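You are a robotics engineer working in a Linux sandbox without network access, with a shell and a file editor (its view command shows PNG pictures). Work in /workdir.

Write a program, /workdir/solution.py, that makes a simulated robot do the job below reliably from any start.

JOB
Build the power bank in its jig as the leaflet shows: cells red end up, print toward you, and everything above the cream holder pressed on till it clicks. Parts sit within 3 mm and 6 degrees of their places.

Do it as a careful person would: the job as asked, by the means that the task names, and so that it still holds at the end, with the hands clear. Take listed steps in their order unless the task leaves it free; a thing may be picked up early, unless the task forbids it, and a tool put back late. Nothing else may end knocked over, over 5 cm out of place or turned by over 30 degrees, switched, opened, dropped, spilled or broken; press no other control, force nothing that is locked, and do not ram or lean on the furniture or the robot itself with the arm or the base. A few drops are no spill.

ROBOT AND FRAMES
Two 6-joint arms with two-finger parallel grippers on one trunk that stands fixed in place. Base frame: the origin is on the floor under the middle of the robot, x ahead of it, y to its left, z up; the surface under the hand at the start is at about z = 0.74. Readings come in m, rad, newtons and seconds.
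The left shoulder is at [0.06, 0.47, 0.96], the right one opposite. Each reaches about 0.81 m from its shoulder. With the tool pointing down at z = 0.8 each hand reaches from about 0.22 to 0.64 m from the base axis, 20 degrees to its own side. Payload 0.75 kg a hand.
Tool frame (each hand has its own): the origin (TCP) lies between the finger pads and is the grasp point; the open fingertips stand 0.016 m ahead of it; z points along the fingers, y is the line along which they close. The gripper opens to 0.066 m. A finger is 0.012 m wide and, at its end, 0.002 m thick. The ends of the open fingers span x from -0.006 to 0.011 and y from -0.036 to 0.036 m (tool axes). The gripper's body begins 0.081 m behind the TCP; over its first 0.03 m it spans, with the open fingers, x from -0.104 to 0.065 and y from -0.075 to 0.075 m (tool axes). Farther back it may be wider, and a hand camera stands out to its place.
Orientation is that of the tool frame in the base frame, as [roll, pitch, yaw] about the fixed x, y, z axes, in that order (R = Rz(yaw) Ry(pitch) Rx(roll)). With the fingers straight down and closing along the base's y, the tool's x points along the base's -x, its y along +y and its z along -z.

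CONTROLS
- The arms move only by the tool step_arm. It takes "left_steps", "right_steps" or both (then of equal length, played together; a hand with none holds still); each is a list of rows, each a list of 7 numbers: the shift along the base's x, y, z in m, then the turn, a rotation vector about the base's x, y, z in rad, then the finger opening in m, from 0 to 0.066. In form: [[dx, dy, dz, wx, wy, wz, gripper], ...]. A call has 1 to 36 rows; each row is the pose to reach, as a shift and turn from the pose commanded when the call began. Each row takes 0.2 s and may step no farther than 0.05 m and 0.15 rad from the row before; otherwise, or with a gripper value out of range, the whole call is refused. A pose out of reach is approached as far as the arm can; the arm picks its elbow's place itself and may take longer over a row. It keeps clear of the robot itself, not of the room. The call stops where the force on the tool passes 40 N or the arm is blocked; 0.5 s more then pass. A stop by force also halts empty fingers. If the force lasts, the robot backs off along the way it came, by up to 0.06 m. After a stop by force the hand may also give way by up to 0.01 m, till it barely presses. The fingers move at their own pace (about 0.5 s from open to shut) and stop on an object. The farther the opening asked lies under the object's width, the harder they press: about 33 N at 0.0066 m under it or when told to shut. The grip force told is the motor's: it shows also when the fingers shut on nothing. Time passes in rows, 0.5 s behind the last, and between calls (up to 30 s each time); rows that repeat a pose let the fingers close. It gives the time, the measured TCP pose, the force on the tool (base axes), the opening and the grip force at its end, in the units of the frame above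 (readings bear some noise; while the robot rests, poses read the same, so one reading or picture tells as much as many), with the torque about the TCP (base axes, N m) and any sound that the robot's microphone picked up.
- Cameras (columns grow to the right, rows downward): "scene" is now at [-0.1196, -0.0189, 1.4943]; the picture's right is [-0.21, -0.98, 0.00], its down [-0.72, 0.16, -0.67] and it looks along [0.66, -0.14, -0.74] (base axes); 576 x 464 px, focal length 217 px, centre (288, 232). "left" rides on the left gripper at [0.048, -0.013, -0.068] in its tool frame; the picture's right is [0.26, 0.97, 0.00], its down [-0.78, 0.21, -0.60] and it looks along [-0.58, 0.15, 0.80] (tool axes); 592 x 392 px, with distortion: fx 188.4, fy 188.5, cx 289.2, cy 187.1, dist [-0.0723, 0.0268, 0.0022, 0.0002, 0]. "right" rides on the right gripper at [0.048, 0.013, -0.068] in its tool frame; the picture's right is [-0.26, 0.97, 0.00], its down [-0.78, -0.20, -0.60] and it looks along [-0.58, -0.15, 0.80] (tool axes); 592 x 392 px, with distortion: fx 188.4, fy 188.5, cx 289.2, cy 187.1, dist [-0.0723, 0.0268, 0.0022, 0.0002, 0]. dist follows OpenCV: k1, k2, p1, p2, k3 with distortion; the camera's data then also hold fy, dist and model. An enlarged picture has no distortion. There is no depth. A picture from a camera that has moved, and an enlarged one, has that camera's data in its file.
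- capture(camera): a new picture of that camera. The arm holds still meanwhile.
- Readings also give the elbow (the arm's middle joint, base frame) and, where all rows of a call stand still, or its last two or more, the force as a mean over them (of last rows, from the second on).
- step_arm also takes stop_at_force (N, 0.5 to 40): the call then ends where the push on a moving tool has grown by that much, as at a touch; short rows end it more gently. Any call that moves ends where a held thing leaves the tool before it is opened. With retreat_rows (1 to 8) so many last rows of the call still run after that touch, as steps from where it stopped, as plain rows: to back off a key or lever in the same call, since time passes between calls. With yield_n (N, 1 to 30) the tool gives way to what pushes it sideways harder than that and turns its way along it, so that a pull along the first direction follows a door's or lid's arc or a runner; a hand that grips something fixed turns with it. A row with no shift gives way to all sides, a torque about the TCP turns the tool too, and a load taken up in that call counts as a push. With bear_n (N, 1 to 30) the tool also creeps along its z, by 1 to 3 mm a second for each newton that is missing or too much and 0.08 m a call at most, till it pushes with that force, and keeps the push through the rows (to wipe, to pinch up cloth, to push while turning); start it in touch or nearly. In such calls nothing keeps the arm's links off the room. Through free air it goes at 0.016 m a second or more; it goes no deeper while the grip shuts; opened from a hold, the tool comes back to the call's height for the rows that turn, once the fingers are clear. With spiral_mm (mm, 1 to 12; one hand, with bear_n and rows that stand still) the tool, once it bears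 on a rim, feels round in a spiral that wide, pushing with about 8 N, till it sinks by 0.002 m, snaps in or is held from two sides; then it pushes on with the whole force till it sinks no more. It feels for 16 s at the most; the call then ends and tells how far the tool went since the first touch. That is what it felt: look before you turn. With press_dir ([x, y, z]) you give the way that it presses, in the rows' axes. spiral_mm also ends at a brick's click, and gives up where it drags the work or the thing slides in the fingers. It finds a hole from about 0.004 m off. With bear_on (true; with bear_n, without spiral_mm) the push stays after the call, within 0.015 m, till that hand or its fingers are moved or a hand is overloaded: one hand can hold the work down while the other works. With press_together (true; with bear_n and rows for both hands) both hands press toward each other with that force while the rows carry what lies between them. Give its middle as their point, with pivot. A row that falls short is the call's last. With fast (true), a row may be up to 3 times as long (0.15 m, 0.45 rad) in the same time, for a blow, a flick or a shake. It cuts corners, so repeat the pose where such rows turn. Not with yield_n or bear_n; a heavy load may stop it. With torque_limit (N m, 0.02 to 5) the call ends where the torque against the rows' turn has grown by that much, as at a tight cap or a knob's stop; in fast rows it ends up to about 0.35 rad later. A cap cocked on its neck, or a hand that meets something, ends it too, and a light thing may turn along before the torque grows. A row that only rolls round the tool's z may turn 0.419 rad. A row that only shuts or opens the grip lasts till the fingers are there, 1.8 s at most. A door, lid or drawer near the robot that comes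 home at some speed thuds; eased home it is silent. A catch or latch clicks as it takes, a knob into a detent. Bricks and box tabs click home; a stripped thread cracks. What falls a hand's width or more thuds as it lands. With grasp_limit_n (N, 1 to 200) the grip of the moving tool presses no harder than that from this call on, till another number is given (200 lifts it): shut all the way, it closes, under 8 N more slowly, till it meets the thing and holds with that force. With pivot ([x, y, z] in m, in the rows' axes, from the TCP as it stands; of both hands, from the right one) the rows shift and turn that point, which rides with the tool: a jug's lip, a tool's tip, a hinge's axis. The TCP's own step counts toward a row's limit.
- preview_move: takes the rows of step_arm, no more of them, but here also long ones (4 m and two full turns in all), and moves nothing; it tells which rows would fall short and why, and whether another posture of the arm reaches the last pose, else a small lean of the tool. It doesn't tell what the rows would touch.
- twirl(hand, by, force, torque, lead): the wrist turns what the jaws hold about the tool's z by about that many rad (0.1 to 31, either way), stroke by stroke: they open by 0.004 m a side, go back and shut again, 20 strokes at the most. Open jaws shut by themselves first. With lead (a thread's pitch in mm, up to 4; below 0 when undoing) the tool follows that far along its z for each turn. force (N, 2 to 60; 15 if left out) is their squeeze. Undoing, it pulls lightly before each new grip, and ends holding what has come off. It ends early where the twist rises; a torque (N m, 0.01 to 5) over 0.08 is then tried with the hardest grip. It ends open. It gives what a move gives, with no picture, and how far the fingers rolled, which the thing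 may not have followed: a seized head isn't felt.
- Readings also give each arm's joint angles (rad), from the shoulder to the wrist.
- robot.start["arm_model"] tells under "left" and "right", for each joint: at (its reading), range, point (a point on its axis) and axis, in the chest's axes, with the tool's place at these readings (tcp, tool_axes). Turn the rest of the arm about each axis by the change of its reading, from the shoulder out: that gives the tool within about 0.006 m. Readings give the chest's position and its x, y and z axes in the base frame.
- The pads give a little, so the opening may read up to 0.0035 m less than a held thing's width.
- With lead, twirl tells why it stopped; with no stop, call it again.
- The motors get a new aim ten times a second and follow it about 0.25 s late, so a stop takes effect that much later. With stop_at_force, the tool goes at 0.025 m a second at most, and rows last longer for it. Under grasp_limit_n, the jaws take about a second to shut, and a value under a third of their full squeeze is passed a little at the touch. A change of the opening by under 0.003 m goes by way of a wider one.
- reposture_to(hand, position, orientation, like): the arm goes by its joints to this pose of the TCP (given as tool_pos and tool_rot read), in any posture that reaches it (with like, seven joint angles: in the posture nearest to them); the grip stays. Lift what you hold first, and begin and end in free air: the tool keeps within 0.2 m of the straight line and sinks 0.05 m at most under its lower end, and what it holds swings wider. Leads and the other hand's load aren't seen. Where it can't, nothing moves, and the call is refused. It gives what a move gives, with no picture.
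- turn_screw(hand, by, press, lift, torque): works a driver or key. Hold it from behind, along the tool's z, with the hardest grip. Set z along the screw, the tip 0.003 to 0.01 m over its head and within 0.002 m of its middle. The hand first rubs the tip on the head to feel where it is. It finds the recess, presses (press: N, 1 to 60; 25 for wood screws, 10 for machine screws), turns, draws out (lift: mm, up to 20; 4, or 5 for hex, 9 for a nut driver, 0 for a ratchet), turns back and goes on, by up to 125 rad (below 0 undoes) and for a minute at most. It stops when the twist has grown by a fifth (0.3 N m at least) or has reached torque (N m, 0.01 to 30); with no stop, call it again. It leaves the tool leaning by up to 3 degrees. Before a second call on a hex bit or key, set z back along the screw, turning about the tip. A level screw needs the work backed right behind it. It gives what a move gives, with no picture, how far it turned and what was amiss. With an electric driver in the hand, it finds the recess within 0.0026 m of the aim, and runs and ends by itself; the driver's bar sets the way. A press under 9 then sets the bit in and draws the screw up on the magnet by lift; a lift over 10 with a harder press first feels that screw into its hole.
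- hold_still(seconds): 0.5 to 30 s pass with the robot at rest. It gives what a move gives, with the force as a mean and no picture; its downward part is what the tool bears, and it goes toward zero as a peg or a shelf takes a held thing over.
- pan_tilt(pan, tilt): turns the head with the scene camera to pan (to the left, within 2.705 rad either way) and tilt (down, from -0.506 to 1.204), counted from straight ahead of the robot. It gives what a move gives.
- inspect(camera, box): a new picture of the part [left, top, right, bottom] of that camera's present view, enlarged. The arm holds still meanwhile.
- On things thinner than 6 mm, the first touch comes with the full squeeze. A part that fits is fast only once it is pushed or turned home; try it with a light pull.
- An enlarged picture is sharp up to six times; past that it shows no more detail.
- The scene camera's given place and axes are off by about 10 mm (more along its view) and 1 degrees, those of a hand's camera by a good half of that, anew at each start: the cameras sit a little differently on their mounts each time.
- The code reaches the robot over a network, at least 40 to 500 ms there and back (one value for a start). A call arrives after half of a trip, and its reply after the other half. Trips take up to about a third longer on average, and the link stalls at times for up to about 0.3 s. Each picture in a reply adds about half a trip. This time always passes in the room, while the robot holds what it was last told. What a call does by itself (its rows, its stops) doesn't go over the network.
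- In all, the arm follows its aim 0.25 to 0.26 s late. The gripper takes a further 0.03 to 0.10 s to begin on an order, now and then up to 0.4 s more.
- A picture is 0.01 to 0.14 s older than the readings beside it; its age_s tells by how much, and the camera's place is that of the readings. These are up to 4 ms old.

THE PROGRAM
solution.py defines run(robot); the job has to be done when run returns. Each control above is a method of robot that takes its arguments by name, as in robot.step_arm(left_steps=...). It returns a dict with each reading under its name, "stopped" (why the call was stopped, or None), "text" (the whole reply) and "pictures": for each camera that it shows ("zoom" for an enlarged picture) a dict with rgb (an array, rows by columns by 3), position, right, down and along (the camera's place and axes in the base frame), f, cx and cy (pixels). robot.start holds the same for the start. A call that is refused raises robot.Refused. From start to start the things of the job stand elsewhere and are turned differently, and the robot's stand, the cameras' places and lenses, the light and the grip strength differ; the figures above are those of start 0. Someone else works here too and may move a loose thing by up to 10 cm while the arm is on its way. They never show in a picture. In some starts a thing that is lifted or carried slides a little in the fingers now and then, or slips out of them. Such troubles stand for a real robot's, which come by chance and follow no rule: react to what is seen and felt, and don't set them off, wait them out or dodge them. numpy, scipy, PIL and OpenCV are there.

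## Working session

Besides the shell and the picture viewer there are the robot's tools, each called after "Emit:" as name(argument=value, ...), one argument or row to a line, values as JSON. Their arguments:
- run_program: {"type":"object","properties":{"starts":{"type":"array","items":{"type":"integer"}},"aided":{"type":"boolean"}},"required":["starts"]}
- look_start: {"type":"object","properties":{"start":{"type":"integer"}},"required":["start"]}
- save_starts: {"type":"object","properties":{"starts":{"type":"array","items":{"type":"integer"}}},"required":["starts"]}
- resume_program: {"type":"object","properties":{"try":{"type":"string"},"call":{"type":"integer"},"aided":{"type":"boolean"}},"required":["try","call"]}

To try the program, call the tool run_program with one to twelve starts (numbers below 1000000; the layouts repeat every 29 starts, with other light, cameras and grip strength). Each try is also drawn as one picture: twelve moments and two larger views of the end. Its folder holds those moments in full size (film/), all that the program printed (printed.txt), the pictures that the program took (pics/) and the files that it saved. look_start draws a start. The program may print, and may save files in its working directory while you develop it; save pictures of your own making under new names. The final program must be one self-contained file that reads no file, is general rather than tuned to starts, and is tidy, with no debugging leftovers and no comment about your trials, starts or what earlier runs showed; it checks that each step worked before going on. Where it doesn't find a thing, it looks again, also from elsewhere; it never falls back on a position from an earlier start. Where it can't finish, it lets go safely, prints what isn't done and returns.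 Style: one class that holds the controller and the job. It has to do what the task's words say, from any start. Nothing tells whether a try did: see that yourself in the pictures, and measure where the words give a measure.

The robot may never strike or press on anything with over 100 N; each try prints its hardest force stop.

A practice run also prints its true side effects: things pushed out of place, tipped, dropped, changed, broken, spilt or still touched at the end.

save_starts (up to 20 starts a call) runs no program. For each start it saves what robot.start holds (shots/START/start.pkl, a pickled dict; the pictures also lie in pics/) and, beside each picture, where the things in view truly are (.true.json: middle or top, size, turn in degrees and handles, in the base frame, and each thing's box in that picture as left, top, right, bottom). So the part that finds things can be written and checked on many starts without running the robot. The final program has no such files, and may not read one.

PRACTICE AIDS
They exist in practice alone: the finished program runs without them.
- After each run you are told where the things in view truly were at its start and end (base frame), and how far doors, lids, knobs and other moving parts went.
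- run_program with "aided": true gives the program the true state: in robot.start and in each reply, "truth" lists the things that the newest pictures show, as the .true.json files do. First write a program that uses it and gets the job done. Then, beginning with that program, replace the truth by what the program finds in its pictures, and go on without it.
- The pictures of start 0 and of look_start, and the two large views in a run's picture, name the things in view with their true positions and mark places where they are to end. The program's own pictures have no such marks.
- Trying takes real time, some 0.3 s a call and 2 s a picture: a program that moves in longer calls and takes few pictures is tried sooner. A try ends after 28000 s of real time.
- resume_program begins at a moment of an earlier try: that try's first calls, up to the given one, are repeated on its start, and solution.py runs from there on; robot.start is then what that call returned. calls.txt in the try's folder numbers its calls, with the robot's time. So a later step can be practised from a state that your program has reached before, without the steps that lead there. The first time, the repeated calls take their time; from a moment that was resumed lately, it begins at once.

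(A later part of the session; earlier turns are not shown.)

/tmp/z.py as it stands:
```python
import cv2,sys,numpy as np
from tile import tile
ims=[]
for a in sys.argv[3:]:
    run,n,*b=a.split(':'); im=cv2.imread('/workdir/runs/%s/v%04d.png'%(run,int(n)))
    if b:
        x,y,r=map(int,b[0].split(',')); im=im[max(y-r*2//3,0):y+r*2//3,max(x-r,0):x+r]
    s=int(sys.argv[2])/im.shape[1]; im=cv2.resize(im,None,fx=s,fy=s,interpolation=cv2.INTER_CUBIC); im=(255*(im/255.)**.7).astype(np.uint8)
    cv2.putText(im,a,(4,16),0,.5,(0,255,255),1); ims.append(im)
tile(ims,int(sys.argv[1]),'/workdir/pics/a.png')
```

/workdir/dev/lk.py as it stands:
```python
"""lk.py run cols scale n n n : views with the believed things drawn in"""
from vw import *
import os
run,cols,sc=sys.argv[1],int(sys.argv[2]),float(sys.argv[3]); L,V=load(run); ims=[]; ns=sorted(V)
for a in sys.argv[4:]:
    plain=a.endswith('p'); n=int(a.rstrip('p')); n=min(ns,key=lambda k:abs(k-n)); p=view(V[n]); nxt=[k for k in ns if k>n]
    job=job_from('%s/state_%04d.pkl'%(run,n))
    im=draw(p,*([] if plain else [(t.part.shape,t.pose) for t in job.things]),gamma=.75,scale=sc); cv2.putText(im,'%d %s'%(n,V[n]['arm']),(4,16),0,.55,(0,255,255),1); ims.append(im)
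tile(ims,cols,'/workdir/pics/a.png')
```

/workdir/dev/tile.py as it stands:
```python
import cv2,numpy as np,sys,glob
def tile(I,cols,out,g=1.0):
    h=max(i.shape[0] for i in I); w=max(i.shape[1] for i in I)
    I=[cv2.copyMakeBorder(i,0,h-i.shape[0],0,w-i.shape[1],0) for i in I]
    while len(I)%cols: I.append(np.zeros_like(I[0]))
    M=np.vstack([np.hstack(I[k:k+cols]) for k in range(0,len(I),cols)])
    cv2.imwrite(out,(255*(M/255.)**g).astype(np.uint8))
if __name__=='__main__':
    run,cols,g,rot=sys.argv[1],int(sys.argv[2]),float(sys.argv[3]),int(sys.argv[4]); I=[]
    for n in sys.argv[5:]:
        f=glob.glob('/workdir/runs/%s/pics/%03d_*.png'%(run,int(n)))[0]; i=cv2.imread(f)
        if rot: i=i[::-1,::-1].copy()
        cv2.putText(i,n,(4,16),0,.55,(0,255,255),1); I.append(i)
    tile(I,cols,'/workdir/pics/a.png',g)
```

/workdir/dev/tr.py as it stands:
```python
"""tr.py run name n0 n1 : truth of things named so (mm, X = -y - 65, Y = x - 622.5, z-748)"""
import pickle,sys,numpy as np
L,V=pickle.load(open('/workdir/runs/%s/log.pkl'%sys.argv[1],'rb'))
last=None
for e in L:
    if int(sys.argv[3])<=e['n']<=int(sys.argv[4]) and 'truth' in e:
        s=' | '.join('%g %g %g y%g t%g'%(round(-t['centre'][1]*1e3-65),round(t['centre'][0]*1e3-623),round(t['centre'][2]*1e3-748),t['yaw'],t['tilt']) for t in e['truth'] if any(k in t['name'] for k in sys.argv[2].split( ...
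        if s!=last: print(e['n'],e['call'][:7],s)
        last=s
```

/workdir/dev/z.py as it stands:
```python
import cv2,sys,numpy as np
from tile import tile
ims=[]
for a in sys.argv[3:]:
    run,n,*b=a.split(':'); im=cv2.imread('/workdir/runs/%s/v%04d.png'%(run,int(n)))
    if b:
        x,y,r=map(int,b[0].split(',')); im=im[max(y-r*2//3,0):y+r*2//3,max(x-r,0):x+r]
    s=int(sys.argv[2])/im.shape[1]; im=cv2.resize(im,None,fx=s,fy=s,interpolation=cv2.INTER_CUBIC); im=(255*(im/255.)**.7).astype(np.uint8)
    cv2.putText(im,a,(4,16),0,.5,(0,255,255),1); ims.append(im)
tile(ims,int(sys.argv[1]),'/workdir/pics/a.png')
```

```bash
cd /workdir/runs; awk '/== rail/,0' 034_start4/log.txt | cut -c1-150 | grep -v REFUSED | head -90; cd ../dev; ./py tr.py 034_start4 rail 668 690;  ./py tr.py 034_start4 rail 752 765
```

```text
== rail [ 0. 22. 57.] call 626 real 1411
   examined rail 1.45 [ -0.8   1.4  -1.1   8.7 -51.9 -43.4] tilt 93
  chart [ 9.7 12.7]
  pick 31.2 left [-1.434  0.084 16.629] 0.0088
   637 far 0.79/208 [1.4 0.4 0.7] [32.  6.  8.] sd [0.7 0.3 0.4] [9. 3. 3.]
   639 near 0.74/164 [-0.2 -0.2  0.2] [4. 2. 0.] sd [0.4 0.2 0.2] [7. 2. 3.]
   645 at  [0.1 0.4 1.1] [ 2. -5.  7.] 
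   opening 7.4 for 8.8
   648 in hand 0.79/111 [-4.1  0.6 -1.7] [ -0. -10. -21.] sd [0.5 0.2 0.2] [8. 4. 4.]
  move left pass 13.4
   652 in hand 0.87/111 [-0.2  0.9  0.2] [ 3.  1. -0.] sd [0.4 0.2 0.2] [5. 5. 5.]
   656 far 0.86/85 [ 0.6 -1.6 -0.8] [-0. -1. 11.] sd [0.7 0.6 0.4] [15.  8. 15.]
   658 near 0.89/70 [-0.1 -0.2  0.2] [ 2. -3. -0.] sd [0.5 0.5 0.4] [14.  7. 15.]
   662 at  [ 0.2 -1.1 -0. ] [-3. -3. -3.] 
   opening 11.0 for 12.0
   666 in hand 0.89/66 [0.3 1.1 0.9] [-17.   5.  13.] sd [0.6 0.5 0.5] [21. 11. 22.]
  move right seat 8.4
   lowest 0.0 [2.2 2.3 2.6 2.6 2.6 2.6 3.  3.4 3.8]
   672 stack right 0.77/501 [-0.6  1.  -0.4] [-2.  2.  0.] sd [0.3 0.3 0.3] [4. 3. 2.]
   672   thing 0.93/67 [ 0.  -0.  -0.3] [ 0. -3. -8.] sd [0.3 0.3 0.5] [14.  6.  3.]
   peck 677 [0. 0.] 2.8 [ 0.1 -0.2 15.3] [ 0.9 -0.2  1. ] [ 4.  6. -2.] [-13.1, -7.0, 4.2]
   sunk [ 2.5 -0.1  0.6] [ 6. 10. -7.] [10.8, 3.2, 6.9]
   681 stack right 0.46/551 [-0.4  0.4  1. ] [-1. -0. -0.] sd [0.4 0.3 0.5] [5. 4. 2.]
   681   thing 0.31/86 [ 0.2 -0.5 -7.5] [  8. -30.   1.] sd [0.4 0.5 0.9] [22. 12.  7.]
   seated 0.31 [0.  0.  0.3 0.  0.  0. ]
   684 stack left 0.53/533 [-1.4  1.4 -0.3] [ 1. -1. -1.] sd [0.6 0.2 0.4] [4. 3. 2.]
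   684   thing 0.29/119 [ 0.1 -0.2  0.2] [ 11.  23. -31.] sd [0.6 0.4 0.5] [18.  6.  6.]
   seated 0.29 [0.  0.  0.3 0.  0.  0. ]
Snag: the rail is not in its seat.
   gone rail 0.34
   examined rail 1.33 [ -0.2   0.8   1.1 -64.  -18.8 -25.9] tilt 97
  chart [ 9.7 12.7]
  pick 20.6 right [-40.482  -1.932  16.7  ] 0.0088
   705 far 0.76/119 [-0.4 -2.7  0.8] [-54. -11.  16.] sd [0.2 0.2 0.9] [10. 19.  4.]
   707 near 0.69/88 [-0.5  0.  -0.1] [ 0. -1.  4.] sd [0.1 0.1 0.5] [10. 12.  4.]
   712 at  [-0.5  0.9  2.6] [12.  8. -4.] 
   opening 7.4 for 8.8
   715 in hand 0.78/77 [-1.1 -0.2 -1. ] [ 8. 18.  2.] sd [0.2 0.1 0.6] [15. 11.  4.]
  move right pass 16.4
   719 in hand 0.85/72 [-0.7 -0.1  0.3] [-24.  26.  -3.] sd [0.6 0.2 0.1] [ 7. 17. 10.]
   722 far 0.68/127 [-0.6  1.3  0.1] [ 10.  23. -29.] sd [0.7 0.3 0.4] [3. 7. 5.]
   724 near 0.78/134 [0.3 0.4 0.3] [4. 4. 1.] sd [0.4 0.2 0.3] [3. 5. 4.]
   726 at  [-0.1  0.7 -0.7] [-3. -6.  3.] 
   opening 7.4 for 8.8
   730 in hand 0.82/89 [-0.1 -0.3  0.4] [ 2. -7.  1.] sd [0.4 0.2 0.3] [3. 7. 6.]
  move left pass 13.4
   735 in hand 0.79/89 [-0.7 -0.5  0.2] [  4. -14.   1.] sd [0.3 0.3 0.3] [5. 8. 5.]
   738 far 0.80/84 [-0.5 -2.1  0.2] [-11.   2. -11.] sd [0.7 0.5 0.7] [10. 22.  7.]
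   740 near 0.73/75 [-0.4 -0.  -0.1] [-1. -1. -1.] sd [0.5 0.4 0.5] [ 9. 21.  7.]
   746 at  [-0.5 -1.  -0.1] [-4.  3. -3.] 
   opening 11.1 for 12.0
   750 in hand 0.75/71 [-0.6  1.1 -0.4] [-20.   5.  18.] sd [0.7 0.4 0.5] [16. 31. 11.]
  move right seat 9.4
   lowest 0.0 [1.8 2.  2.  2.  2.1 2.4 2.5 2.5 2.5]
   755 stack right 0.50/498 [-2.4  1.4  1. ] [-1.  0. -3.] sd [0.3 0.3 0.4] [5. 4. 2.]
   755   thing 0.87/70 [ 0.6  0.2 -0.1] [  0. -11. -11.] sd [0.3 0.4 0.5] [15.  6.  3.]
   peck 760 [0. 0.] 7.8 [ 2.1 -3.3 20.4] [ 12.9 -11.   15.2] [ 43.  29. -27.] [16.9, 4.6, 10.5]
Snag: the way leads out of reach.
   766 down  [-0.4  0.  -0.8] [-3.  5.  1.] 
   gone rail 0.02
     scene red 0.24 [-102. -368.   10.] 1.32 rail
     scene red 0.11 [81. 65. 10.] 1.10 rail
   doubt rail 1.10 [55. 93.  4.] rail 1.37
   examined rail 1.52 [  0.9   0.4   0.2 -10.9  -5.5   1.5] tilt 92
  chart [ 9.7 12.7]
  pick 15.1 left [41.  -2.  16.7] 0.0088
   783 far 0.84/107 [0.5 0.8 0.5] [-39. -27.  -0.] sd [0.1 0.1 0.7] [14. 11.  3.]
   785 near 0.83/101 [ 0.2 -0.1  0.1] [-1.  2. -0.] sd [0.1 0.1 0.5] [10.  8.  2.]
   788 at  [0.5 0.7 0.1] [-1. -4.  4.] 
   opening 7.5 for 8.8
   791 in hand 0.73/71 [-0.2  0.1  0.2] [-13. -18.  -3.] sd [0.1 0.2 0.9] [11. 16.  4.]
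  move left pass 13.8
   796 in hand 0.82/72 [ 0.7 -0.5 -1.2] [-4. 30. -4.] sd [0.5 0.1 0.7] [11. 10.  9.]
   800 far 0.83/82 [ 1.2 -2.2  0.1] [ 8. 13. 10.] sd [0.7 0.4 0.8] [15. 18. 14.]
   802 near 0.87/71 [ 0.1  0.2 -0. ] [-3.  1.  0.] sd [0.5 0.3 0.6] [14. 16. 12.]
   808 at  [-0.3  0.3  0.5] [ 1.  1. -2.] 
   opening 11.2 for 12.0
   812 in hand 0.89/69 [-0.   1.8  0.1] [-30.   2.  18.] sd [0.6 0.3 0.6] [19. 22. 17.]
  move right seat 8.5
   lowest 0.0 [2.5 2.5 2.5 2.5 2.9 3.3 3.7 3.9 3.9]
   817 stack right 0.66/526 [-1.3  0.  -0.3] [-1.  1. -3.] sd [0.3 0.3 0.3] [4. 3. 2.]
   817   thing 0.92/68 [-0.   0.4 -0.1] [-0.  3. -3.] sd [0.3 0.3 0.5] [14.  6.  3.]
   peck 819 [0. 0.] 1.0 [-1.2 -0.  11.8] [1.6 0.  0.7] [ 9. 13. -6.] [4.9, 1.3, 6.3]
   sunk [ 1.3 -0.3  1.8] [4. 5. 0.] [-15.6, -7.2, 2.2]
   823 stack right 0.78/532 [ 0.7 -0.3 -0.1] [-1.  2. -1.] sd [0.3 0.3 0.4] [4. 3. 2.]
   823   thing 0.89/105 [-0.1  0.4  1.1] [13. -7.  1.] sd [0.4 0.3 0.8] [13.  7.  3.]
   seated 0.89 [-0.1  0.4  2.  12.6 -7.1  1.3]
   press tilt 33 roll 0 touch [1.3 0.6 1.1]
  SOUND 836 heard snap
    F 3 [ 1.5  0.6 -0.4] [-5.0, -4.1, 6.0]
668 repostu -67 -112 6 y75 t90 | -92 -351 84 y63 t90
669 repostu -67 -112 6 y75 t90 | -85 -160 185 y65 t39
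670 repostu -67 -112 6 y75 t90 | 3 21 102 y89 t10
671 step_ar -67 -112 6 y75 t90 | 2 21 86 y89 t10
672 inspect -67 -112 6 y75 t90 | 2 21 85 y89 t10
673 step_ar -67 -112 6 y75 t90 | 1 19 76 y90 t9
674 step_ar -67 -112 6 y75 t90 | -1 20 83 y90 t10
675 step_ar -67 -112 6 y75 t90 | 0 19 75 y90 t10
676 step_ar -67 -112 6 y75 t90 | 0 21 82 y90 t10
677 step_ar -67 -112 6 y75 t90 | 0 22 68 y89 t10
678 step_ar -67 -112 6 y75 t90 | -1 23 69 y89 t11
679 step_ar -67 -112 6 y75 t90 | -1 27 69 y82 t3
752 repostu -80 -168 176 y128 t20 | -1 27 69 y82 t3
753 repostu 6 19 95 y89 t8 | -1 27 69 y82 t3
754 step_ar 3 22 89 y89 t9 | -1 28 69 y81 t3
756 step_ar 2 23 88 y89 t10 | -2 29 68 y81 t4
757 step_ar 1 24 89 y89 t10 | -2 29 67 y80 t6
758 step_ar 1 25 89 y89 t11 | -2 29 67 y80 t6
759 step_ar 0 25 89 y89 t12 | -2 29 67 y80 t5
760 step_ar 0 38 86 y87 t16 | -2 36 66 y76 t54
761 step_ar 3 39 84 y87 t16 | -1 36 66 y76 t58
762 step_ar -10 30 110 y89 t17 | 51 79 6 y76 t90
763 repostu -119 -149 180 y107 t20 | 51 79 6 y76 t90
764 repostu -110 -349 27 y119 t6 | 51 79 6 y76 t90
765 step_ar -108 -348 8 y119 t6 | 51 79 6 y76 t90
```

```bash
cd /workdir/dev; cat ../src/d_arm.py; ./py lk.py 034_start4 3 1 672 681 684 754 655 659
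```

```text
# ---------------------------------------------------------------- arms and hands
# Joint angles are kept as the right arm counts them; the left arm's readings are mirrored.

AXES = (Z, Y, Y, Z, Y, Z)
LINKS = np.array([(0, 0, 0), (0.05955, 0, 0.3), (0, 0, 0.3), (0, 0, 0), (0, 0, 0), (0, 0, 0.1997)])
LOWEST = np.array([-3.054, -1.815, 0.197, -3.054, -1.833, -3.054])
HIGHEST = np.array([3.054, 1.222, 3.107, 3.054, 2.199, 3.054])
READ = [0, 1, 3, 4, 5, 6]
STIFFNESS = np.array([43, 265, 227, 10, 37, 10.4])
# How far a joint's aim must lead it, in rad: for the weight that it bears (per N m), and for friction.
SAG = np.array([0, 3.15, 2.3, 17, 12, 30]) * 1e-3
DRAG = np.array([3.5, 4, 8, 3.5, 2, 4]) * 1e-3
LOADED_DRAG = np.array([0, 1.25, 0, 0, 0, 0]) * 1e-3
WIDEST = 0.066
MOUNT = pose(Rotation.from_matrix([[-0.2557, -0.776, -0.5766], [0.9668, -0.2052, -0.1526], [0, -0.5964, 0.8027]]).as_matrix(), (0.0475, 0.0127, -0.068))
PAD = np.array([2.2, 0, 16]) * MM
TIP_EDGES = np.array([(-2.8, 0, 16), (7.1, 0, 16), (2.2, -2, 16), (2.2, 2, 16)]) * MM
# Sections of a finger (y counts outward from the gap) and of the hand behind it: z, x and y spans.
FINGER = (((16, (-2.8, 7.1), (0, 2)), (-40, (-22.6, 17.8), (5.7, 26.6))),
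          ((-40, (-24, 24), (5.7, 29)), (-81, (-32, 33), (5.7, 40))))
PALM = (((-81, (-22, 33), (-75, 75)), (-110, (-22, 33), (-75, 75))),
        ((-85, (-104, -22), (-25, 25)), (-135, (-104, -22), (-25, 25))),
        ((-62, (40, 65), (-26, 26)), (-90, (33, 65), (-26, 26))),
        ((-110, (-38, 38), (-40, 40)), (-230, (-35, 35), (-35, 35))))


def chain(joints):
    """The tool's pose, and each joint's axis and a point on it, in the shoulder's frame."""
    rot, at = np.broadcast_to(np.eye(3), joints.shape[:-1] + (3, 3)), np.zeros(joints.shape[:-1] + (3,))
    axes, points = [], []
    for angle, axis, link in zip(np.moveaxis(joints, -1, 0), AXES, LINKS):
        axes.append(rot @ axis)
        points.append(at)
        rot = rot @ turn(np.multiply.outer(angle, axis))
        at = at + rot @ link
    return pose(rot, at), np.stack(axes, -2), np.stack(points, -2)


def jacobian(joints, point=(0, 0, 0)):
    """How a point of the tool shifts and turns with each joint."""
    tool, axes, points = chain(joints)
    return np.vstack([np.cross(axes, carry(tool, point) - points).T, axes.T])


def weight_torques(joints):
    tool, axes, points = chain(joints)
    loads = ((2, 0.8, 0.7 * points[2]), (3, 0.75, 0.45 * points[2] + 0.55 * points[3]), (6, 0.7, carry(tool, [-0.012, 0, -0.11])))
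    return sum(9.81 * mass * (np.cross(centre - points, -Z) * axes).sum(1) * (np.arange(6) < bearers) for bearers, mass, centre in loads)


def joint_solutions(tool):
    """Both wrist postures that give a tool pose in the shoulder's frame; NaN where it is too far."""
    wrist = tool[..., :3, 3] - LINKS[5, 2] * tool[..., :3, 2]
    upper, fore, kink = np.linalg.norm(LINKS[1]), LINKS[2, 2], np.arctan2(LINKS[1, 0], LINKS[1, 2])
    cosine = (np.square(wrist).sum(-1) - upper ** 2 - fore ** 2) / (2 * upper * fore)
    bend = np.arccos(np.clip(cosine, -1, 1))
    swing = np.arctan2(wrist[..., 1], wrist[..., 0])
    lean = np.arctan2(np.hypot(wrist[..., 0], wrist[..., 1]), wrist[..., 2]) - np.arctan2(fore * np.sin(bend), upper + fore * np.cos(bend))
    rest = turn(np.multiply.outer(-lean - bend, Y)) @ turn(np.multiply.outer(-swing, Z)) @ tool[..., :3, :3]
    both = [np.stack([swing, lean - kink, bend + kink, np.arctan2(s * rest[..., 1, 2], s * rest[..., 0, 2]),
                      s * np.arccos(np.clip(rest[..., 2, 2], -1, 1)), np.arctan2(s * rest[..., 2, 1], -s * rest[..., 2, 0])], -1) for s in (1, -1)]
    return np.where((cosine < 1)[..., None, None], np.stack(both, -2), np.nan)


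def leeway(joints):
    """How far a posture is from the joints' limits and from a straight elbow or wrist; 0.3 is well enough."""
    limits = np.minimum(joints - LOWEST, HIGHEST - joints).min(-1)
    return np.nan_to_num(np.minimum(np.minimum(4 * limits, joints[..., 2] - LOWEST[2]), 2 * np.abs(joints[..., 4]) - 0.1), nan=-1)


def joints_for(tool, counted, shift, angle):
    """The joint angles that agree best with a read tool pose and with the coarser joint readings."""
    weight = np.linalg.inv(spread(shift, angle))
    rows = jacobian(counted)
    return counted + np.linalg.solve(rows.T @ weight @ rows + np.eye(6) / 0.0007 ** 2, rows.T @ weight @ offset(chain(counted)[0], tool))


def section_solid(sections, side=1, gap=0.0):
    return solid([(x, side * (y + gap), z) for z, xs, ys in sections for x in xs for y in ys], None, 0.5)


def fingers_shape(width):
    """The fingers at an opening, with the edges that the hand's own camera sees."""
    gap, pieces = width / MM / 2, []
    for side in (-1, 1):
        pieces += [section_solid(sections, side, gap) for sections in FINGER]
        back, front, outer = (np.array(ends) * [1, side, 1] + side * gap * Y for ends in (
            [(-2.8, -0.1, 16), (-19.1, 4.45, -30)], [(7.15, 0, 16), (15.75, 4.95, -30)], [(7, 1.95, 16), (16.15, 22.2, -30)]))
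        inside, top = unit([0, -side, -0.1]), unit([1, 0, 0.3])
        pieces += [line(*back, inside, unit([-1, 0, 0.25])), line(*front, inside, top),
                   line(*outer, top, unit([0, side, 0.35])), line(back[0], front[0], inside, Z)]
    return shape(pieces)


def skin(sections, first, last):
    """Points on a solid's front and sides, from first to last mm apart, each with the margin it needs."""
    near, far = (np.array([z, *xs, *ys], float) for z, xs, ys in sections)
    rows, along = [], 0.0
    while along < 1.001:
        z, x0, x1, y0, y1 = near + along * (far - near)
        step = first + along * (last - first)
        xs, ys = np.linspace(x0, x1, count(x1 - x0 + step, step)), np.linspace(y0, y1, count(y1 - y0 + step, step))
        rows += [(x, y, z, 0.3 * (step - 2.5)) for x in xs for y in ys if along == 0 or x in (x0, x1) or y in (y0, y1)]
        along += step / (near[0] - far[0])
    return np.array(rows) * MM


def fingertip_poses(points, way, tilt, roll):
    """Tool poses that lean by tilt toward a bearing, with the shut fingers' lowest edge at the points; and that edge."""
    rot = turn(np.outer(way, Z)) @ turn(np.outer(np.pi - tilt, Y)) @ turn(np.outer(roll, Z))
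    tips = TIP_EDGES[(rot[:, 2] @ TIP_EDGES.T).argmin(1)]
    return pose(rot, points - (rot @ tips[..., None])[..., 0]), tips


PALM_SHAPE = shape([section_solid(sections) for sections in PALM])
WRIST_SHAPE = shape(box(130, 130, (-280, -140), None)[-1:])
FOREARM_SHAPE = shape(box(80, 80, (-40, 330), None)[-1:])
FINGER_SKIN = np.vstack([skin(FINGER[0], 2.5, 10), skin(FINGER[1], 16, 20)])
PALM_SKIN = np.vstack([skin(sections, step, step) for sections, step in zip(PALM, (20, 20, 14, 30))])
SKIN = np.vstack([FINGER_SKIN, FINGER_SKIN * [1, -1, 1, 1], PALM_SKIN])
SWAY = np.repeat([0.5, -0.5, 0], [len(FINGER_SKIN), len(FINGER_SKIN), len(PALM_SKIN)])


def hand_gaps(tools, widths, solids):
    """How far hands at these poses and openings stay from the solids."""
    local = SKIN[:, :3] + np.multiply.outer(np.multiply.outer(widths, SWAY), Y)
    return (distances(carry(tools, local), solids) - SKIN[:, 3]).min(-1)
```

View /workdir/pics/a.png

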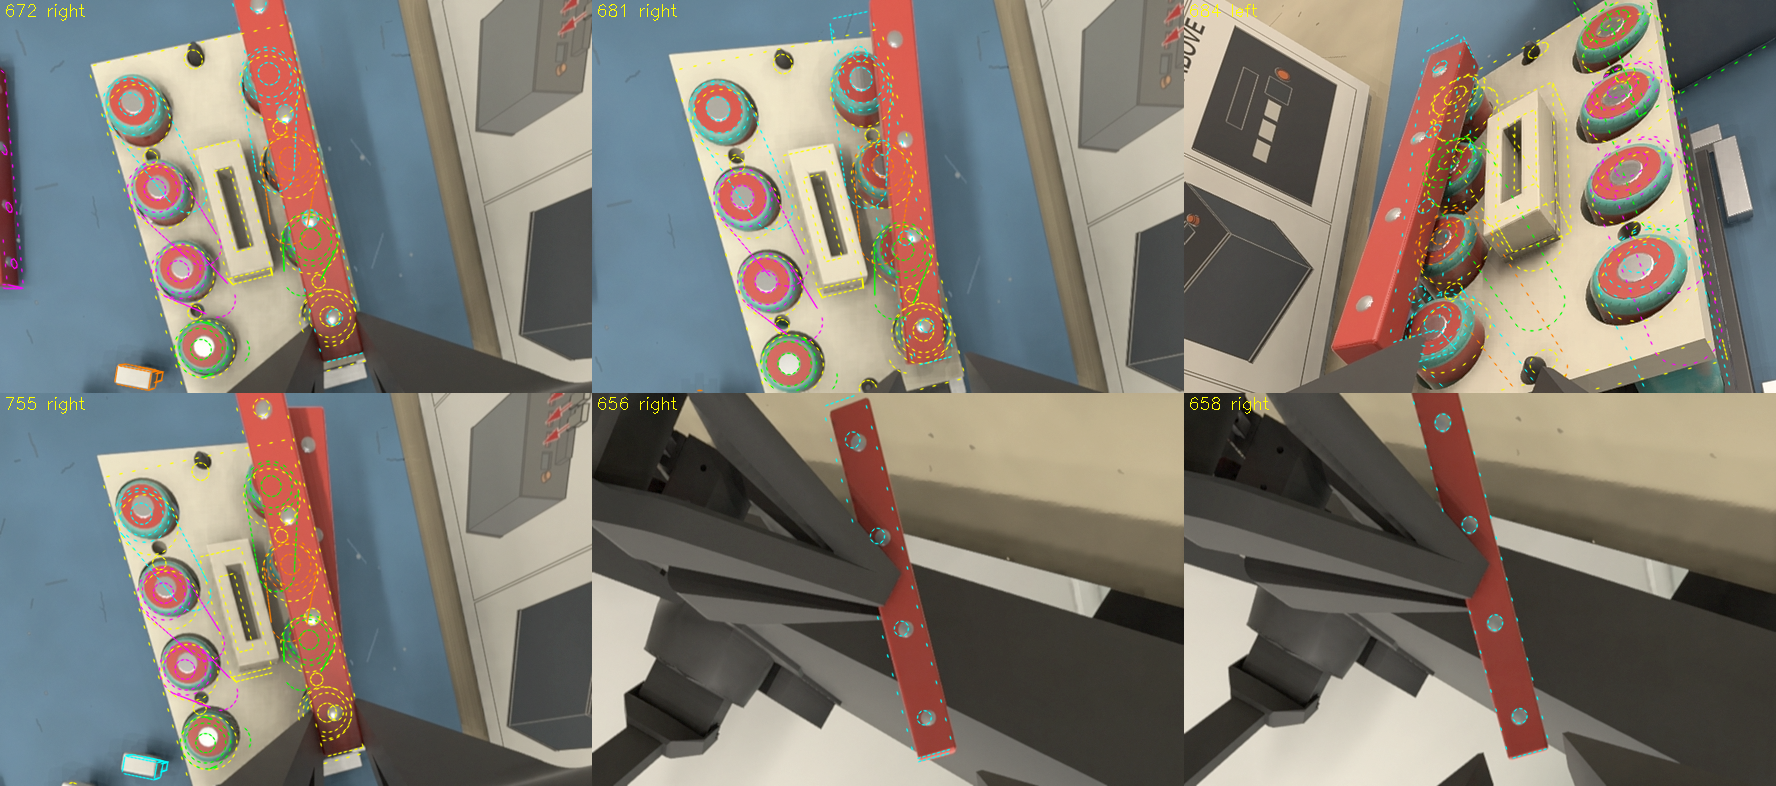

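```bash
cd /workdir/dev; ./py z.py 2 800 034_start4:684 034_start4:681; ./py tr.py 034_start4 holder 660 690; ./py tr.py 034_start7 rail 683 706; ./py tr.py 034_start6 rail,holder 150 175; ./py tr.py 034_start0 rail 546 563
```

```text
660 step_ar 0 0 64 y90 t0
677 step_ar 0 2 65 y90 t9
678 step_ar -1 2 65 y90 t8
679 step_ar -1 2 65 y90 t7
683 step_ar -108 -207 6 y72 t90 | -2 20 75 y-90 t9
684 step_ar -108 -207 6 y72 t90 | 0 19 75 y-90 t9
685 step_ar -108 -207 6 y72 t90 | 0 21 84 y-90 t10
686 step_ar -108 -207 6 y72 t90 | 0 18 73 y-90 t8
687 step_ar -108 -207 6 y72 t90 | -1 23 69 y-91 t10
688 step_ar -108 -207 6 y72 t90 | -1 23 78 y-90 t9
690 step_ar -108 -207 6 y72 t90 | 0 20 78 y-90 t9
691 step_ar -108 -207 6 y72 t90 | 1 20 79 y-90 t9
692 step_ar -108 -207 6 y72 t90 | -2 23 69 y-90 t9
693 step_ar -108 -207 6 y72 t90 | -2 23 69 y-90 t10
694 step_ar -108 -207 6 y72 t90 | -1 23 69 y-91 t0
703 step_ar -108 -207 6 y72 t90 | -1 23 69 y-92 t1
704 step_ar -108 -207 6 y72 t90 | -1 23 68 y-92 t1
706 step_ar -108 -207 6 y72 t90 | -1 23 68 y-92 t0
150 step_ar 0 1 64 y90 t0 | -2 -338 90 y-49 t28 | -97 -7 6 y9 t90
152 repostu 0 1 64 y90 t0 | -2 -339 90 y-49 t28 | -97 -7 6 y9 t90
153 repostu 0 1 64 y90 t0 | -39 -159 185 y-60 t22 | -97 -7 6 y9 t90
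154 repostu 0 1 64 y90 t0 | -2 20 102 y-90 t11 | -97 -7 6 y9 t90
155 step_ar 0 1 64 y90 t0 | -2 18 82 y-90 t11 | -97 -7 6 y9 t90
157 step_ar 0 1 64 y90 t0 | -1 18 77 y-90 t11 | -97 -7 6 y9 t90
158 step_ar 0 1 64 y90 t0 | 1 19 80 y-90 t11 | -97 -7 6 y9 t90
159 step_ar 0 1 65 y90 t10 | 1 18 71 y-90 t10 | -97 -7 6 y9 t90
160 step_ar 0 0 64 y90 t0 | -1 27 88 y-90 t12 | -97 -7 6 y9 t90
161 step_ar 0 2 65 y90 t11 | 0 23 69 y-90 t11 | -97 -7 6 y9 t90
162 step_ar 0 1 65 y90 t4 | 0 23 72 y-90 t11 | -97 -7 6 y9 t90
163 step_ar 0 0 64 y90 t0 | 1 22 79 y-90 t10 | -97 -7 6 y9 t90
164 inspect 0 0 64 y90 t0 | 1 22 80 y-90 t10 | -97 -7 6 y9 t90
165 step_ar 0 0 64 y90 t0 | 2 21 83 y-90 t11 | -97 -7 6 y9 t90
166 step_ar 0 0 64 y90 t0 | 2 19 76 y-90 t10 | -97 -7 6 y9 t90
167 step_ar 0 0 64 y90 t0 | -1 22 82 y-90 t11 | -97 -7 6 y9 t90
168 step_ar 0 0 65 y90 t1 | 0 18 73 y-90 t10 | -97 -7 6 y9 t90
169 step_ar 0 1 65 y90 t10 | -1 21 69 y-90 t11 | -97 -7 6 y9 t90
170 step_ar 0 1 65 y90 t12 | 0 21 65 y-90 t11 | -97 -7 6 y9 t90
171 step_ar 0 1 65 y90 t9 | -1 22 58 y-90 t9 | -97 -7 6 y9 t90
546 step_ar -153 -24 12 y-146 t0 | 0 19 76 y-90 t13
547 step_ar -153 -24 12 y-146 t0 | 1 20 77 y-90 t13
548 step_ar -153 -24 12 y-146 t0 | 0 18 77 y-90 t13
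549 step_ar -153 -24 12 y-146 t0 | 0 20 80 y-90 t13
550 step_ar -153 -24 12 y-146 t0 | -1 21 69 y-90 t13
551 step_ar -153 -24 12 y-146 t0 | -1 22 69 y-90 t14
552 step_ar -153 -24 12 y-146 t0 | 0 22 69 y-91 t0
553 step_ar -153 -24 12 y-146 t0 | 1 23 69 y-92 t0
560 step_ar -153 -24 12 y-146 t0 | 0 23 69 y-91 t2
561 step_ar -153 -24 12 y-146 t0 | 0 23 68 y-91 t1
562 step_ar -153 -24 12 y-146 t0 | 0 23 68 y-91 t0
```

View /workdir/pics/a.png

```text
The path /workdir/pics/a.png does not exist. Please provide a valid path.
```

```bash
cd /workdir/dev; echo 4; ./py tr.py 034_start4 holder 690 850;  echo 0; ./py tr.py 034_start0 holder 520 700; echo 1; ./py tr.py 034_start1 holder 460 700; echo 2;  ./py tr.py 034_start2 holder 560 700; echo 5; ./py tr.py 034_start5 holder 490 700; echo 7; ./py tr.py 034_start7 holder 650 790; cat z.py; cat ../src/c_vision.py
```

```text
4
690 inspect -1 2 65 y90 t7
754 step_ar -1 2 65 y90 t8
756 step_ar -2 2 65 y90 t11
758 step_ar -2 2 65 y90 t12
761 step_ar -1 1 65 y90 t10
762 step_ar -1 -1 64 y90 t0
819 step_ar -1 1 65 y90 t8
821 step_ar -1 -1 65 y89 t1
822 step_ar -1 0 64 y90 t0
0
520 step_ar 0 1 64 y-90 t0
550 step_ar 0 2 65 y-90 t10
551 step_ar 0 2 65 y-90 t8
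552 step_ar 0 0 64 y-90 t0
553 step_ar 0 1 64 y-90 t0
560 step_ar 0 1 65 y-90 t1
561 step_ar 0 1 64 y-90 t0
682 step_ar 0 1 65 y-90 t3
683 step_ar 0 1 65 y-90 t5
685 step_ar 0 0 65 y-90 t5
686 step_ar 0 1 65 y-90 t4
1
460 step_ar 0 1 64 y-90 t0
493 step_ar 0 1 65 y-90 t7
494 step_ar -1 1 65 y-90 t10
495 step_ar -1 0 64 y-90 t0
503 step_ar 0 0 64 y-90 t0
570 step_ar -1 1 64 y-90 t0
2
560 step_ar -1 1 64 y90 t0
587 step_ar -1 2 65 y90 t7
589 step_ar -1 1 64 y90 t0
641 step_ar -1 1 66 y90 t4
642 step_ar -1 1 65 y90 t4
5
490 repostu 0 1 64 y90 t0
521 step_ar 0 2 65 y90 t10
522 step_ar 0 1 64 y90 t0
523 step_ar 0 2 65 y90 t0
525 step_ar 0 1 64 y90 t0
526 step_ar 0 0 64 y90 t0
534 step_ar 0 1 64 y90 t0
577 step_ar 0 1 65 y90 t4
580 step_ar -1 1 65 y90 t4
7
650 inspect 0 1 64 y90 t0
686 step_ar 0 1 65 y90 t3
687 step_ar -1 2 65 y90 t10
688 step_ar -1 2 65 y90 t9
692 step_ar -1 2 65 y90 t10
693 step_ar -1 2 65 y90 t9
703 step_ar -1 2 65 y90 t10
704 step_ar -1 2 65 y90 t12
706 step_ar -1 2 65 y90 t9
708 repostu -1 1 65 y90 t8
747 step_ar -1 1 65 y90 t5
748 step_ar -1 1 64 y89 t0
750 step_ar -1 1 65 y90 t3
751 step_ar -1 1 65 y89 t2
import cv2,sys,numpy as np
from tile import tile
ims=[]
for a in sys.argv[3:]:
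    run,n,*b=a.split(':'); im=cv2.imread('/workdir/runs/%s/v%04d.png'%(run,int(n)))
    if b:
        x,y,r=map(int,b[0].split(',')); im=im[max(y-r*2//3,0):y+r*2//3,max(x-r,0):x+r]
    s=int(sys.argv[2])/im.shape[1]; im=cv2.resize(im,None,fx=s,fy=s,interpolation=cv2.INTER_CUBIC); im=(255*(im/255.)**.7).astype(np.uint8)
    cv2.putText(im,a,(4,16),0,.5,(0,255,255),1); ims.append(im)
tile(ims,int(sys.argv[1]),'/workdir/pics/a.png')
# ---------------------------------------------------------------- pictures

def picture(data):
    """A reply's picture without distortion, with its camera's pose as told and its edge strengths."""
    rgb = np.ascontiguousarray(data["rgb"], np.uint8)
    f, cx, cy = data["f"], data["cx"], data["cy"]
    if "dist" in data:
        lens = np.array([[f, 0, cx], [0, data.get("fy", f), cy], [0, 0, 1]])
        rgb = cv2.undistort(rgb, lens, np.array(data["dist"]), None, np.array([[f, 0, cx], [0, f, cy], [0, 0, 1]]))
    axes = Rotation.from_matrix(np.column_stack([data["right"], data["down"], data["along"]])).as_matrix()
    smooth = cv2.GaussianBlur(rgb.astype(np.float32), (0, 0), 0.8)
    gx, gy = cv2.Scharr(smooth, -1, 1, 0) / 32, cv2.Scharr(smooth, -1, 0, 1) / 32
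    level = cv2.GaussianBlur(smooth.mean(2), (0, 0), 5)
    tensor = np.dstack([(gx * gx).mean(2), (gx * gy).mean(2), (gy * gy).mean(2), level])
    grain = float(np.sqrt(np.median(tensor[::3, ::3, 0] + tensor[::3, ::3, 2])))
    return Record(rgb=rgb, smooth=smooth, tensor=tensor, grain=grain, f=f, centre=np.array([cx, cy]),
                  size=np.array(rgb.shape[1::-1]), pose=pose(axes, data["position"]), cover=np.zeros((6, 6)),
                  blockers=np.zeros((0, FACES, 4)), maps={}, gain=np.ones(3, np.float32), expected=np.zeros(rgb.shape[:2], np.uint16))


def project(pic, points):
    local = (np.asarray(points) - pic.pose[:3, 3]) @ pic.pose[:3, :3]
    depth = np.maximum(local[..., 2], 1e-3)
    return pic.centre + pic.f * local[..., :2] / depth[..., None], depth


def in_view(pic, pixels, border=2):
    return ((pixels > border) & (pixels < pic.size - 1 - border)).all(-1)


def ray_to_level(pic, pixels, z):
    ways = np.insert((np.asarray(pixels) - pic.centre) / pic.f, 2, 1, axis=-1) @ pic.pose[:3, :3].T
    return pic.pose[:3, 3] + ways * ((z - pic.pose[2, 3]) / np.minimum(ways[..., 2], -1e-3))[..., None]


def lookup(image, pixels):
    pixels = pixels.astype(np.float32)
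    grid = pixels.reshape(len(pixels), -1, 2)
    values = cv2.remap(image, grid[..., 0], grid[..., 1], cv2.INTER_LINEAR, borderMode=cv2.BORDER_REPLICATE)
    return values.reshape(pixels.shape[:-1] + image.shape[2:])


def edge_points(body, eye):
    """Where a shape's edge samples appear from an eye in its own frame, and which of them face it."""
    e = body.edges
    core, tangent, n1, n2, radius, side = e[:, :3], e[:, 3:6], e[:, 6:9], e[:, 9:12], e[:, 12:13], e[:, 13]
    sight = unit(eye - core)
    a, b = (n1 * sight).sum(1), (n2 * sight).sum(1)
    across = np.cross(tangent, sight)
    sine = np.linalg.norm(across, axis=1)
    across = unit(across)
    across *= np.where(side != 0, side, np.sign((across * (n1 + n2)).sum(1)))[:, None]
    rim = (side != 0) | (a * b < 0)
    out = np.where(rim[:, None], across, unit(n1 + n2))
    shown = ((side != 0) | (np.maximum(a, b) > 0.08)) & (sine > 0.2)
    return core + radius * out, out, shown, rim


def outline(body, m, pic):
    """The edge samples of a shape at pose m that the picture shows."""
    eye = carry(inverse(m), pic.pose[:3, 3])
    local, out, shown, rim = edge_points(body, eye)
    points = carry(m, local)
    pixels, depth = project(pic, points)
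    index = np.flatnonzero(shown & in_view(pic, pixels) & (depth > 0.015))
    index = index[~hidden(local[index] + 0.1 * MM * out[index], eye, body.inner)]
    index = index[~hidden(points[index], pic.pose[:3, 3], pic.blockers)]
    along = unit(project(pic, carry(m, local[index] + MM * body.edges[index, 3:6]))[0] - pixels[index])
    return Record(index=index, local=local[index], points=points[index], pixels=pixels[index], depth=depth[index],
                  normals=np.c_[-along[:, 1], along[:, 0]], rim=rim[index])


def edge_strength(pic, tensor, nx, ny):
    """The gradient along a direction, and how surely (0 to 1) that is an edge."""
    xx, xy, yy, level = np.moveaxis(tensor, -1, 0)
    along = np.maximum(nx * nx * xx + 2 * nx * ny * xy + ny * ny * yy, 0)
    clean = np.sqrt(np.maximum(along - 2.5 * np.maximum(xx + yy - along, 0), 0))
    excess = np.maximum(clean - 1.2 * pic.grain, 0)
    return np.sqrt(along), excess / (excess + 0.8 + 0.02 * level)


def edge_candidates(pic, seen, reach):
    """For each sample, the offsets along its normal at which the picture has an edge, and their weights."""
    steps = np.arange(-reach - 1, reach + 2)
    normal = seen.normals[:, None]
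    spots = seen.pixels[:, None] + steps[:, None] * normal
    aside = 1.3 * normal[..., ::-1] * [1, -1]
    tensor = sum(lookup(pic.tensor, spots + s * aside) for s in (-1, 0, 1)) / 3
    slope, sure = edge_strength(pic, tensor, normal[..., 0], normal[..., 1])
    before, middle, after = slope[:, :-2], slope[:, 1:-1], slope[:, 2:]
    peak = (middle >= before) & (middle > after) & in_view(pic, spots[:, 1:-1])
    fine = np.clip(0.5 * (after - before) / np.maximum(2 * middle - before - after, 1e-6), -0.5, 0.5)
    return steps[1:-1] + fine, np.where(peak, sure[:, 1:-1], 0)


def nearest_edges(offsets, weights, expected, width):
    score = weights ** 2 / (1 + ((offsets - expected[:, None]) / width) ** 2)
    rows, best = np.arange(len(score)), score.argmax(1)
    return offsets[rows, best], weights[rows, best]


def illusion(body, m, pic):
    """The covariance by which a shape may seem to be off: the camera's pose and the shape's size are not exact."""
    sight = np.r_[(carry(m, body.middle) - pic.pose[:3, 3]) * 0.12 * MM / np.median(body.size), 0, 0, 0]
    return about(pic.cover, m, np.zeros(3)) + np.outer(sight, sight)


def fit(body, start, pic, cover, slack=3 * MM, anchor=None):
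    """Refines a shape's pose until its edges lie on those of the picture.

    cover is the covariance of the anchor pose (the start, if none is given); slack is how far off
    the start may be. The result holds the pose as it seems, and what follows for the true pose."""
    anchor = start if anchor is None else anchor
    m, prior = start, np.linalg.inv(cover + illusion(body, anchor, pic))
    for reach in (slack, slack / 2, min(slack / 4, 0.6 * MM)):
        seen = outline(body, m, pic)
        if len(seen.index) < 6:
            return Record(pose=anchor, seems=anchor, match=0.0, cover=cover, seen=0)
        pixels = max(reach * pic.f / np.median(seen.depth), 1.6)
        candidates = edge_candidates(pic, seen, int(min(1.5 * pixels + 2, 45)))
        for narrow in (1.0, 0.7, 0.5, 0.4):
            points = carry(m, seen.local)
            now, depth = project(pic, points)
            moved = ((now - seen.pixels) * seen.normals).sum(1)
            width = max(narrow * pixels, 0.8)
            found, sure = nearest_edges(*candidates, moved, width)
            miss = found - moved
            slant = ((now - pic.centre) / pic.f * seen.normals).sum(1)
            pull = np.c_[seen.normals, -slant] @ pic.pose[:3, :3].T * (pic.f / depth)[:, None]
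            rows = np.c_[pull, np.cross(points - m[:3, 3], pull)]
            noise = 0.5 ** 2 + (0.12 * MM * pic.f / depth) ** 2
            weight = sure * np.where(seen.rim, 1, 0.5) / (1 + (miss / width) ** 2) ** 2 / noise / max(1, len(miss) / 60)
            information = prior + rows.T @ (rows * weight[:, None])
            m = nudged(m, np.linalg.solve(information, prior @ offset(m, anchor) + rows.T @ (weight * miss)))
    share = cover @ prior
    return Record(pose=nudged(anchor, share @ offset(anchor, m)), seems=m, seen=len(miss),
                  match=float(np.mean(np.minimum(2 * sure, 1) * np.exp(-0.125 * miss ** 2 / noise))),
                  cover=cover - share @ cover + share @ np.linalg.inv(information) @ share.T)


def edge_maps(pic, shrink):
    """Edge sureness in eight directions, at 1 / shrink of the picture's size."""
    if not pic.maps:
        angles = np.arange(8, dtype=np.float32) * np.float32(np.pi / 8)
        pic.maps[1] = [edge_strength(pic, pic.tensor, np.cos(a), np.sin(a))[1] for a in angles]
    if shrink not in pic.maps:
        kernel = np.ones((shrink | 1, shrink | 1), np.uint8)
        maps = np.array([cv2.blur(cv2.dilate(m, kernel), kernel.shape)[::shrink, ::shrink] for m in pic.maps[1]])
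        pic.maps[shrink] = np.pad(maps, ((0, 0), (1, 1), (1, 1)), constant_values=0.2)
    return pic.maps[shrink]


def search(body, start, pic, cover, tries=1500):
    """Poses, best first, whose edges match the picture; cover is the covariance of the start's error."""
    seen = outline(body, start, pic)
    if len(seen.index) < 6:
        return [start]
    every = slice(None, None, max(1, len(seen.index) // 110))
    points, normals = seen.points[every], seen.normals[every]
    way = np.round(np.arctan2(normals[:, 1], normals[:, 0]) * 8 / np.pi).astype(int) % 8
    values, vectors = np.linalg.eigh(cover)
    root = vectors * np.sqrt(np.maximum(values, 0))
    random = np.random.default_rng(0)
    arms = ((points - start[:3, 3]) @ pic.pose[:3, :3]).astype(np.float32)
    origin = (start[:3, 3] - pic.pose[:3, 3]) @ pic.pose[:3, :3]

    def pixels_after(draws):
        steps = (draws @ root.T).reshape(-1, 2, 3) @ pic.pose[:3, :3]
        local = turn(steps[:, 1]).astype(np.float32) @ arms.T + (origin + steps[:, 0]).astype(np.float32)[..., None]
        return local[:, :2] / np.maximum(local[:, 2:], 1e-3) * np.float32(pic.f) + pic.centre.astype(np.float32)[:, None]

    blur = np.sqrt(np.median(np.square(pixels_after(np.eye(6)) - seen.pixels[every].T).sum((0, 1))))
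    best, scale = np.zeros((1, 6)), 1.2
    for _ in range(4):
        shrink = int(min((2, 3, 5, 8), key=lambda s: abs(s - blur * scale / 4)))
        draws = np.vstack([best, best[random.integers(len(best), size=tries)] + scale * random.normal(size=(tries, 6))])
        maps = edge_maps(pic, shrink)
        col, row = np.moveaxis((pixels_after(draws) / shrink + 1.5).astype(np.int32), 1, 0)
        score = maps[way, np.clip(row, 0, maps.shape[1] - 1), np.clip(col, 0, maps.shape[2] - 1)].mean(1)
        best = draws[np.argsort(0.003 * np.square(draws).sum(1) - score)[:25]]
        if blur * scale < 4:
            break
        scale, tries = 0.4 * scale, max(tries // 2, 400)
    spots, kept = pixels_after(best), []
    for i in range(len(best)):
        if all(np.abs(spots[i] - spots[k]).mean() > 2.5 for k in kept):
            kept.append(i)
    return [nudged(start, root @ best[i]) for i in kept[:3]]


def locate(body, start, pic, cover, tries=1500):
    """Searches about the start for the shape in the picture and fits it there."""
    slack = 5 * min(np.linalg.norm(carry(start, body.middle) - pic.pose[:3, 3]), 0.3) / pic.f
    guesses = search(body, start, pic, cover + illusion(body, start, pic), tries)
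    return max((fit(body, m, pic, cover, slack, start) for m in guesses), key=lambda found: found.match)
```

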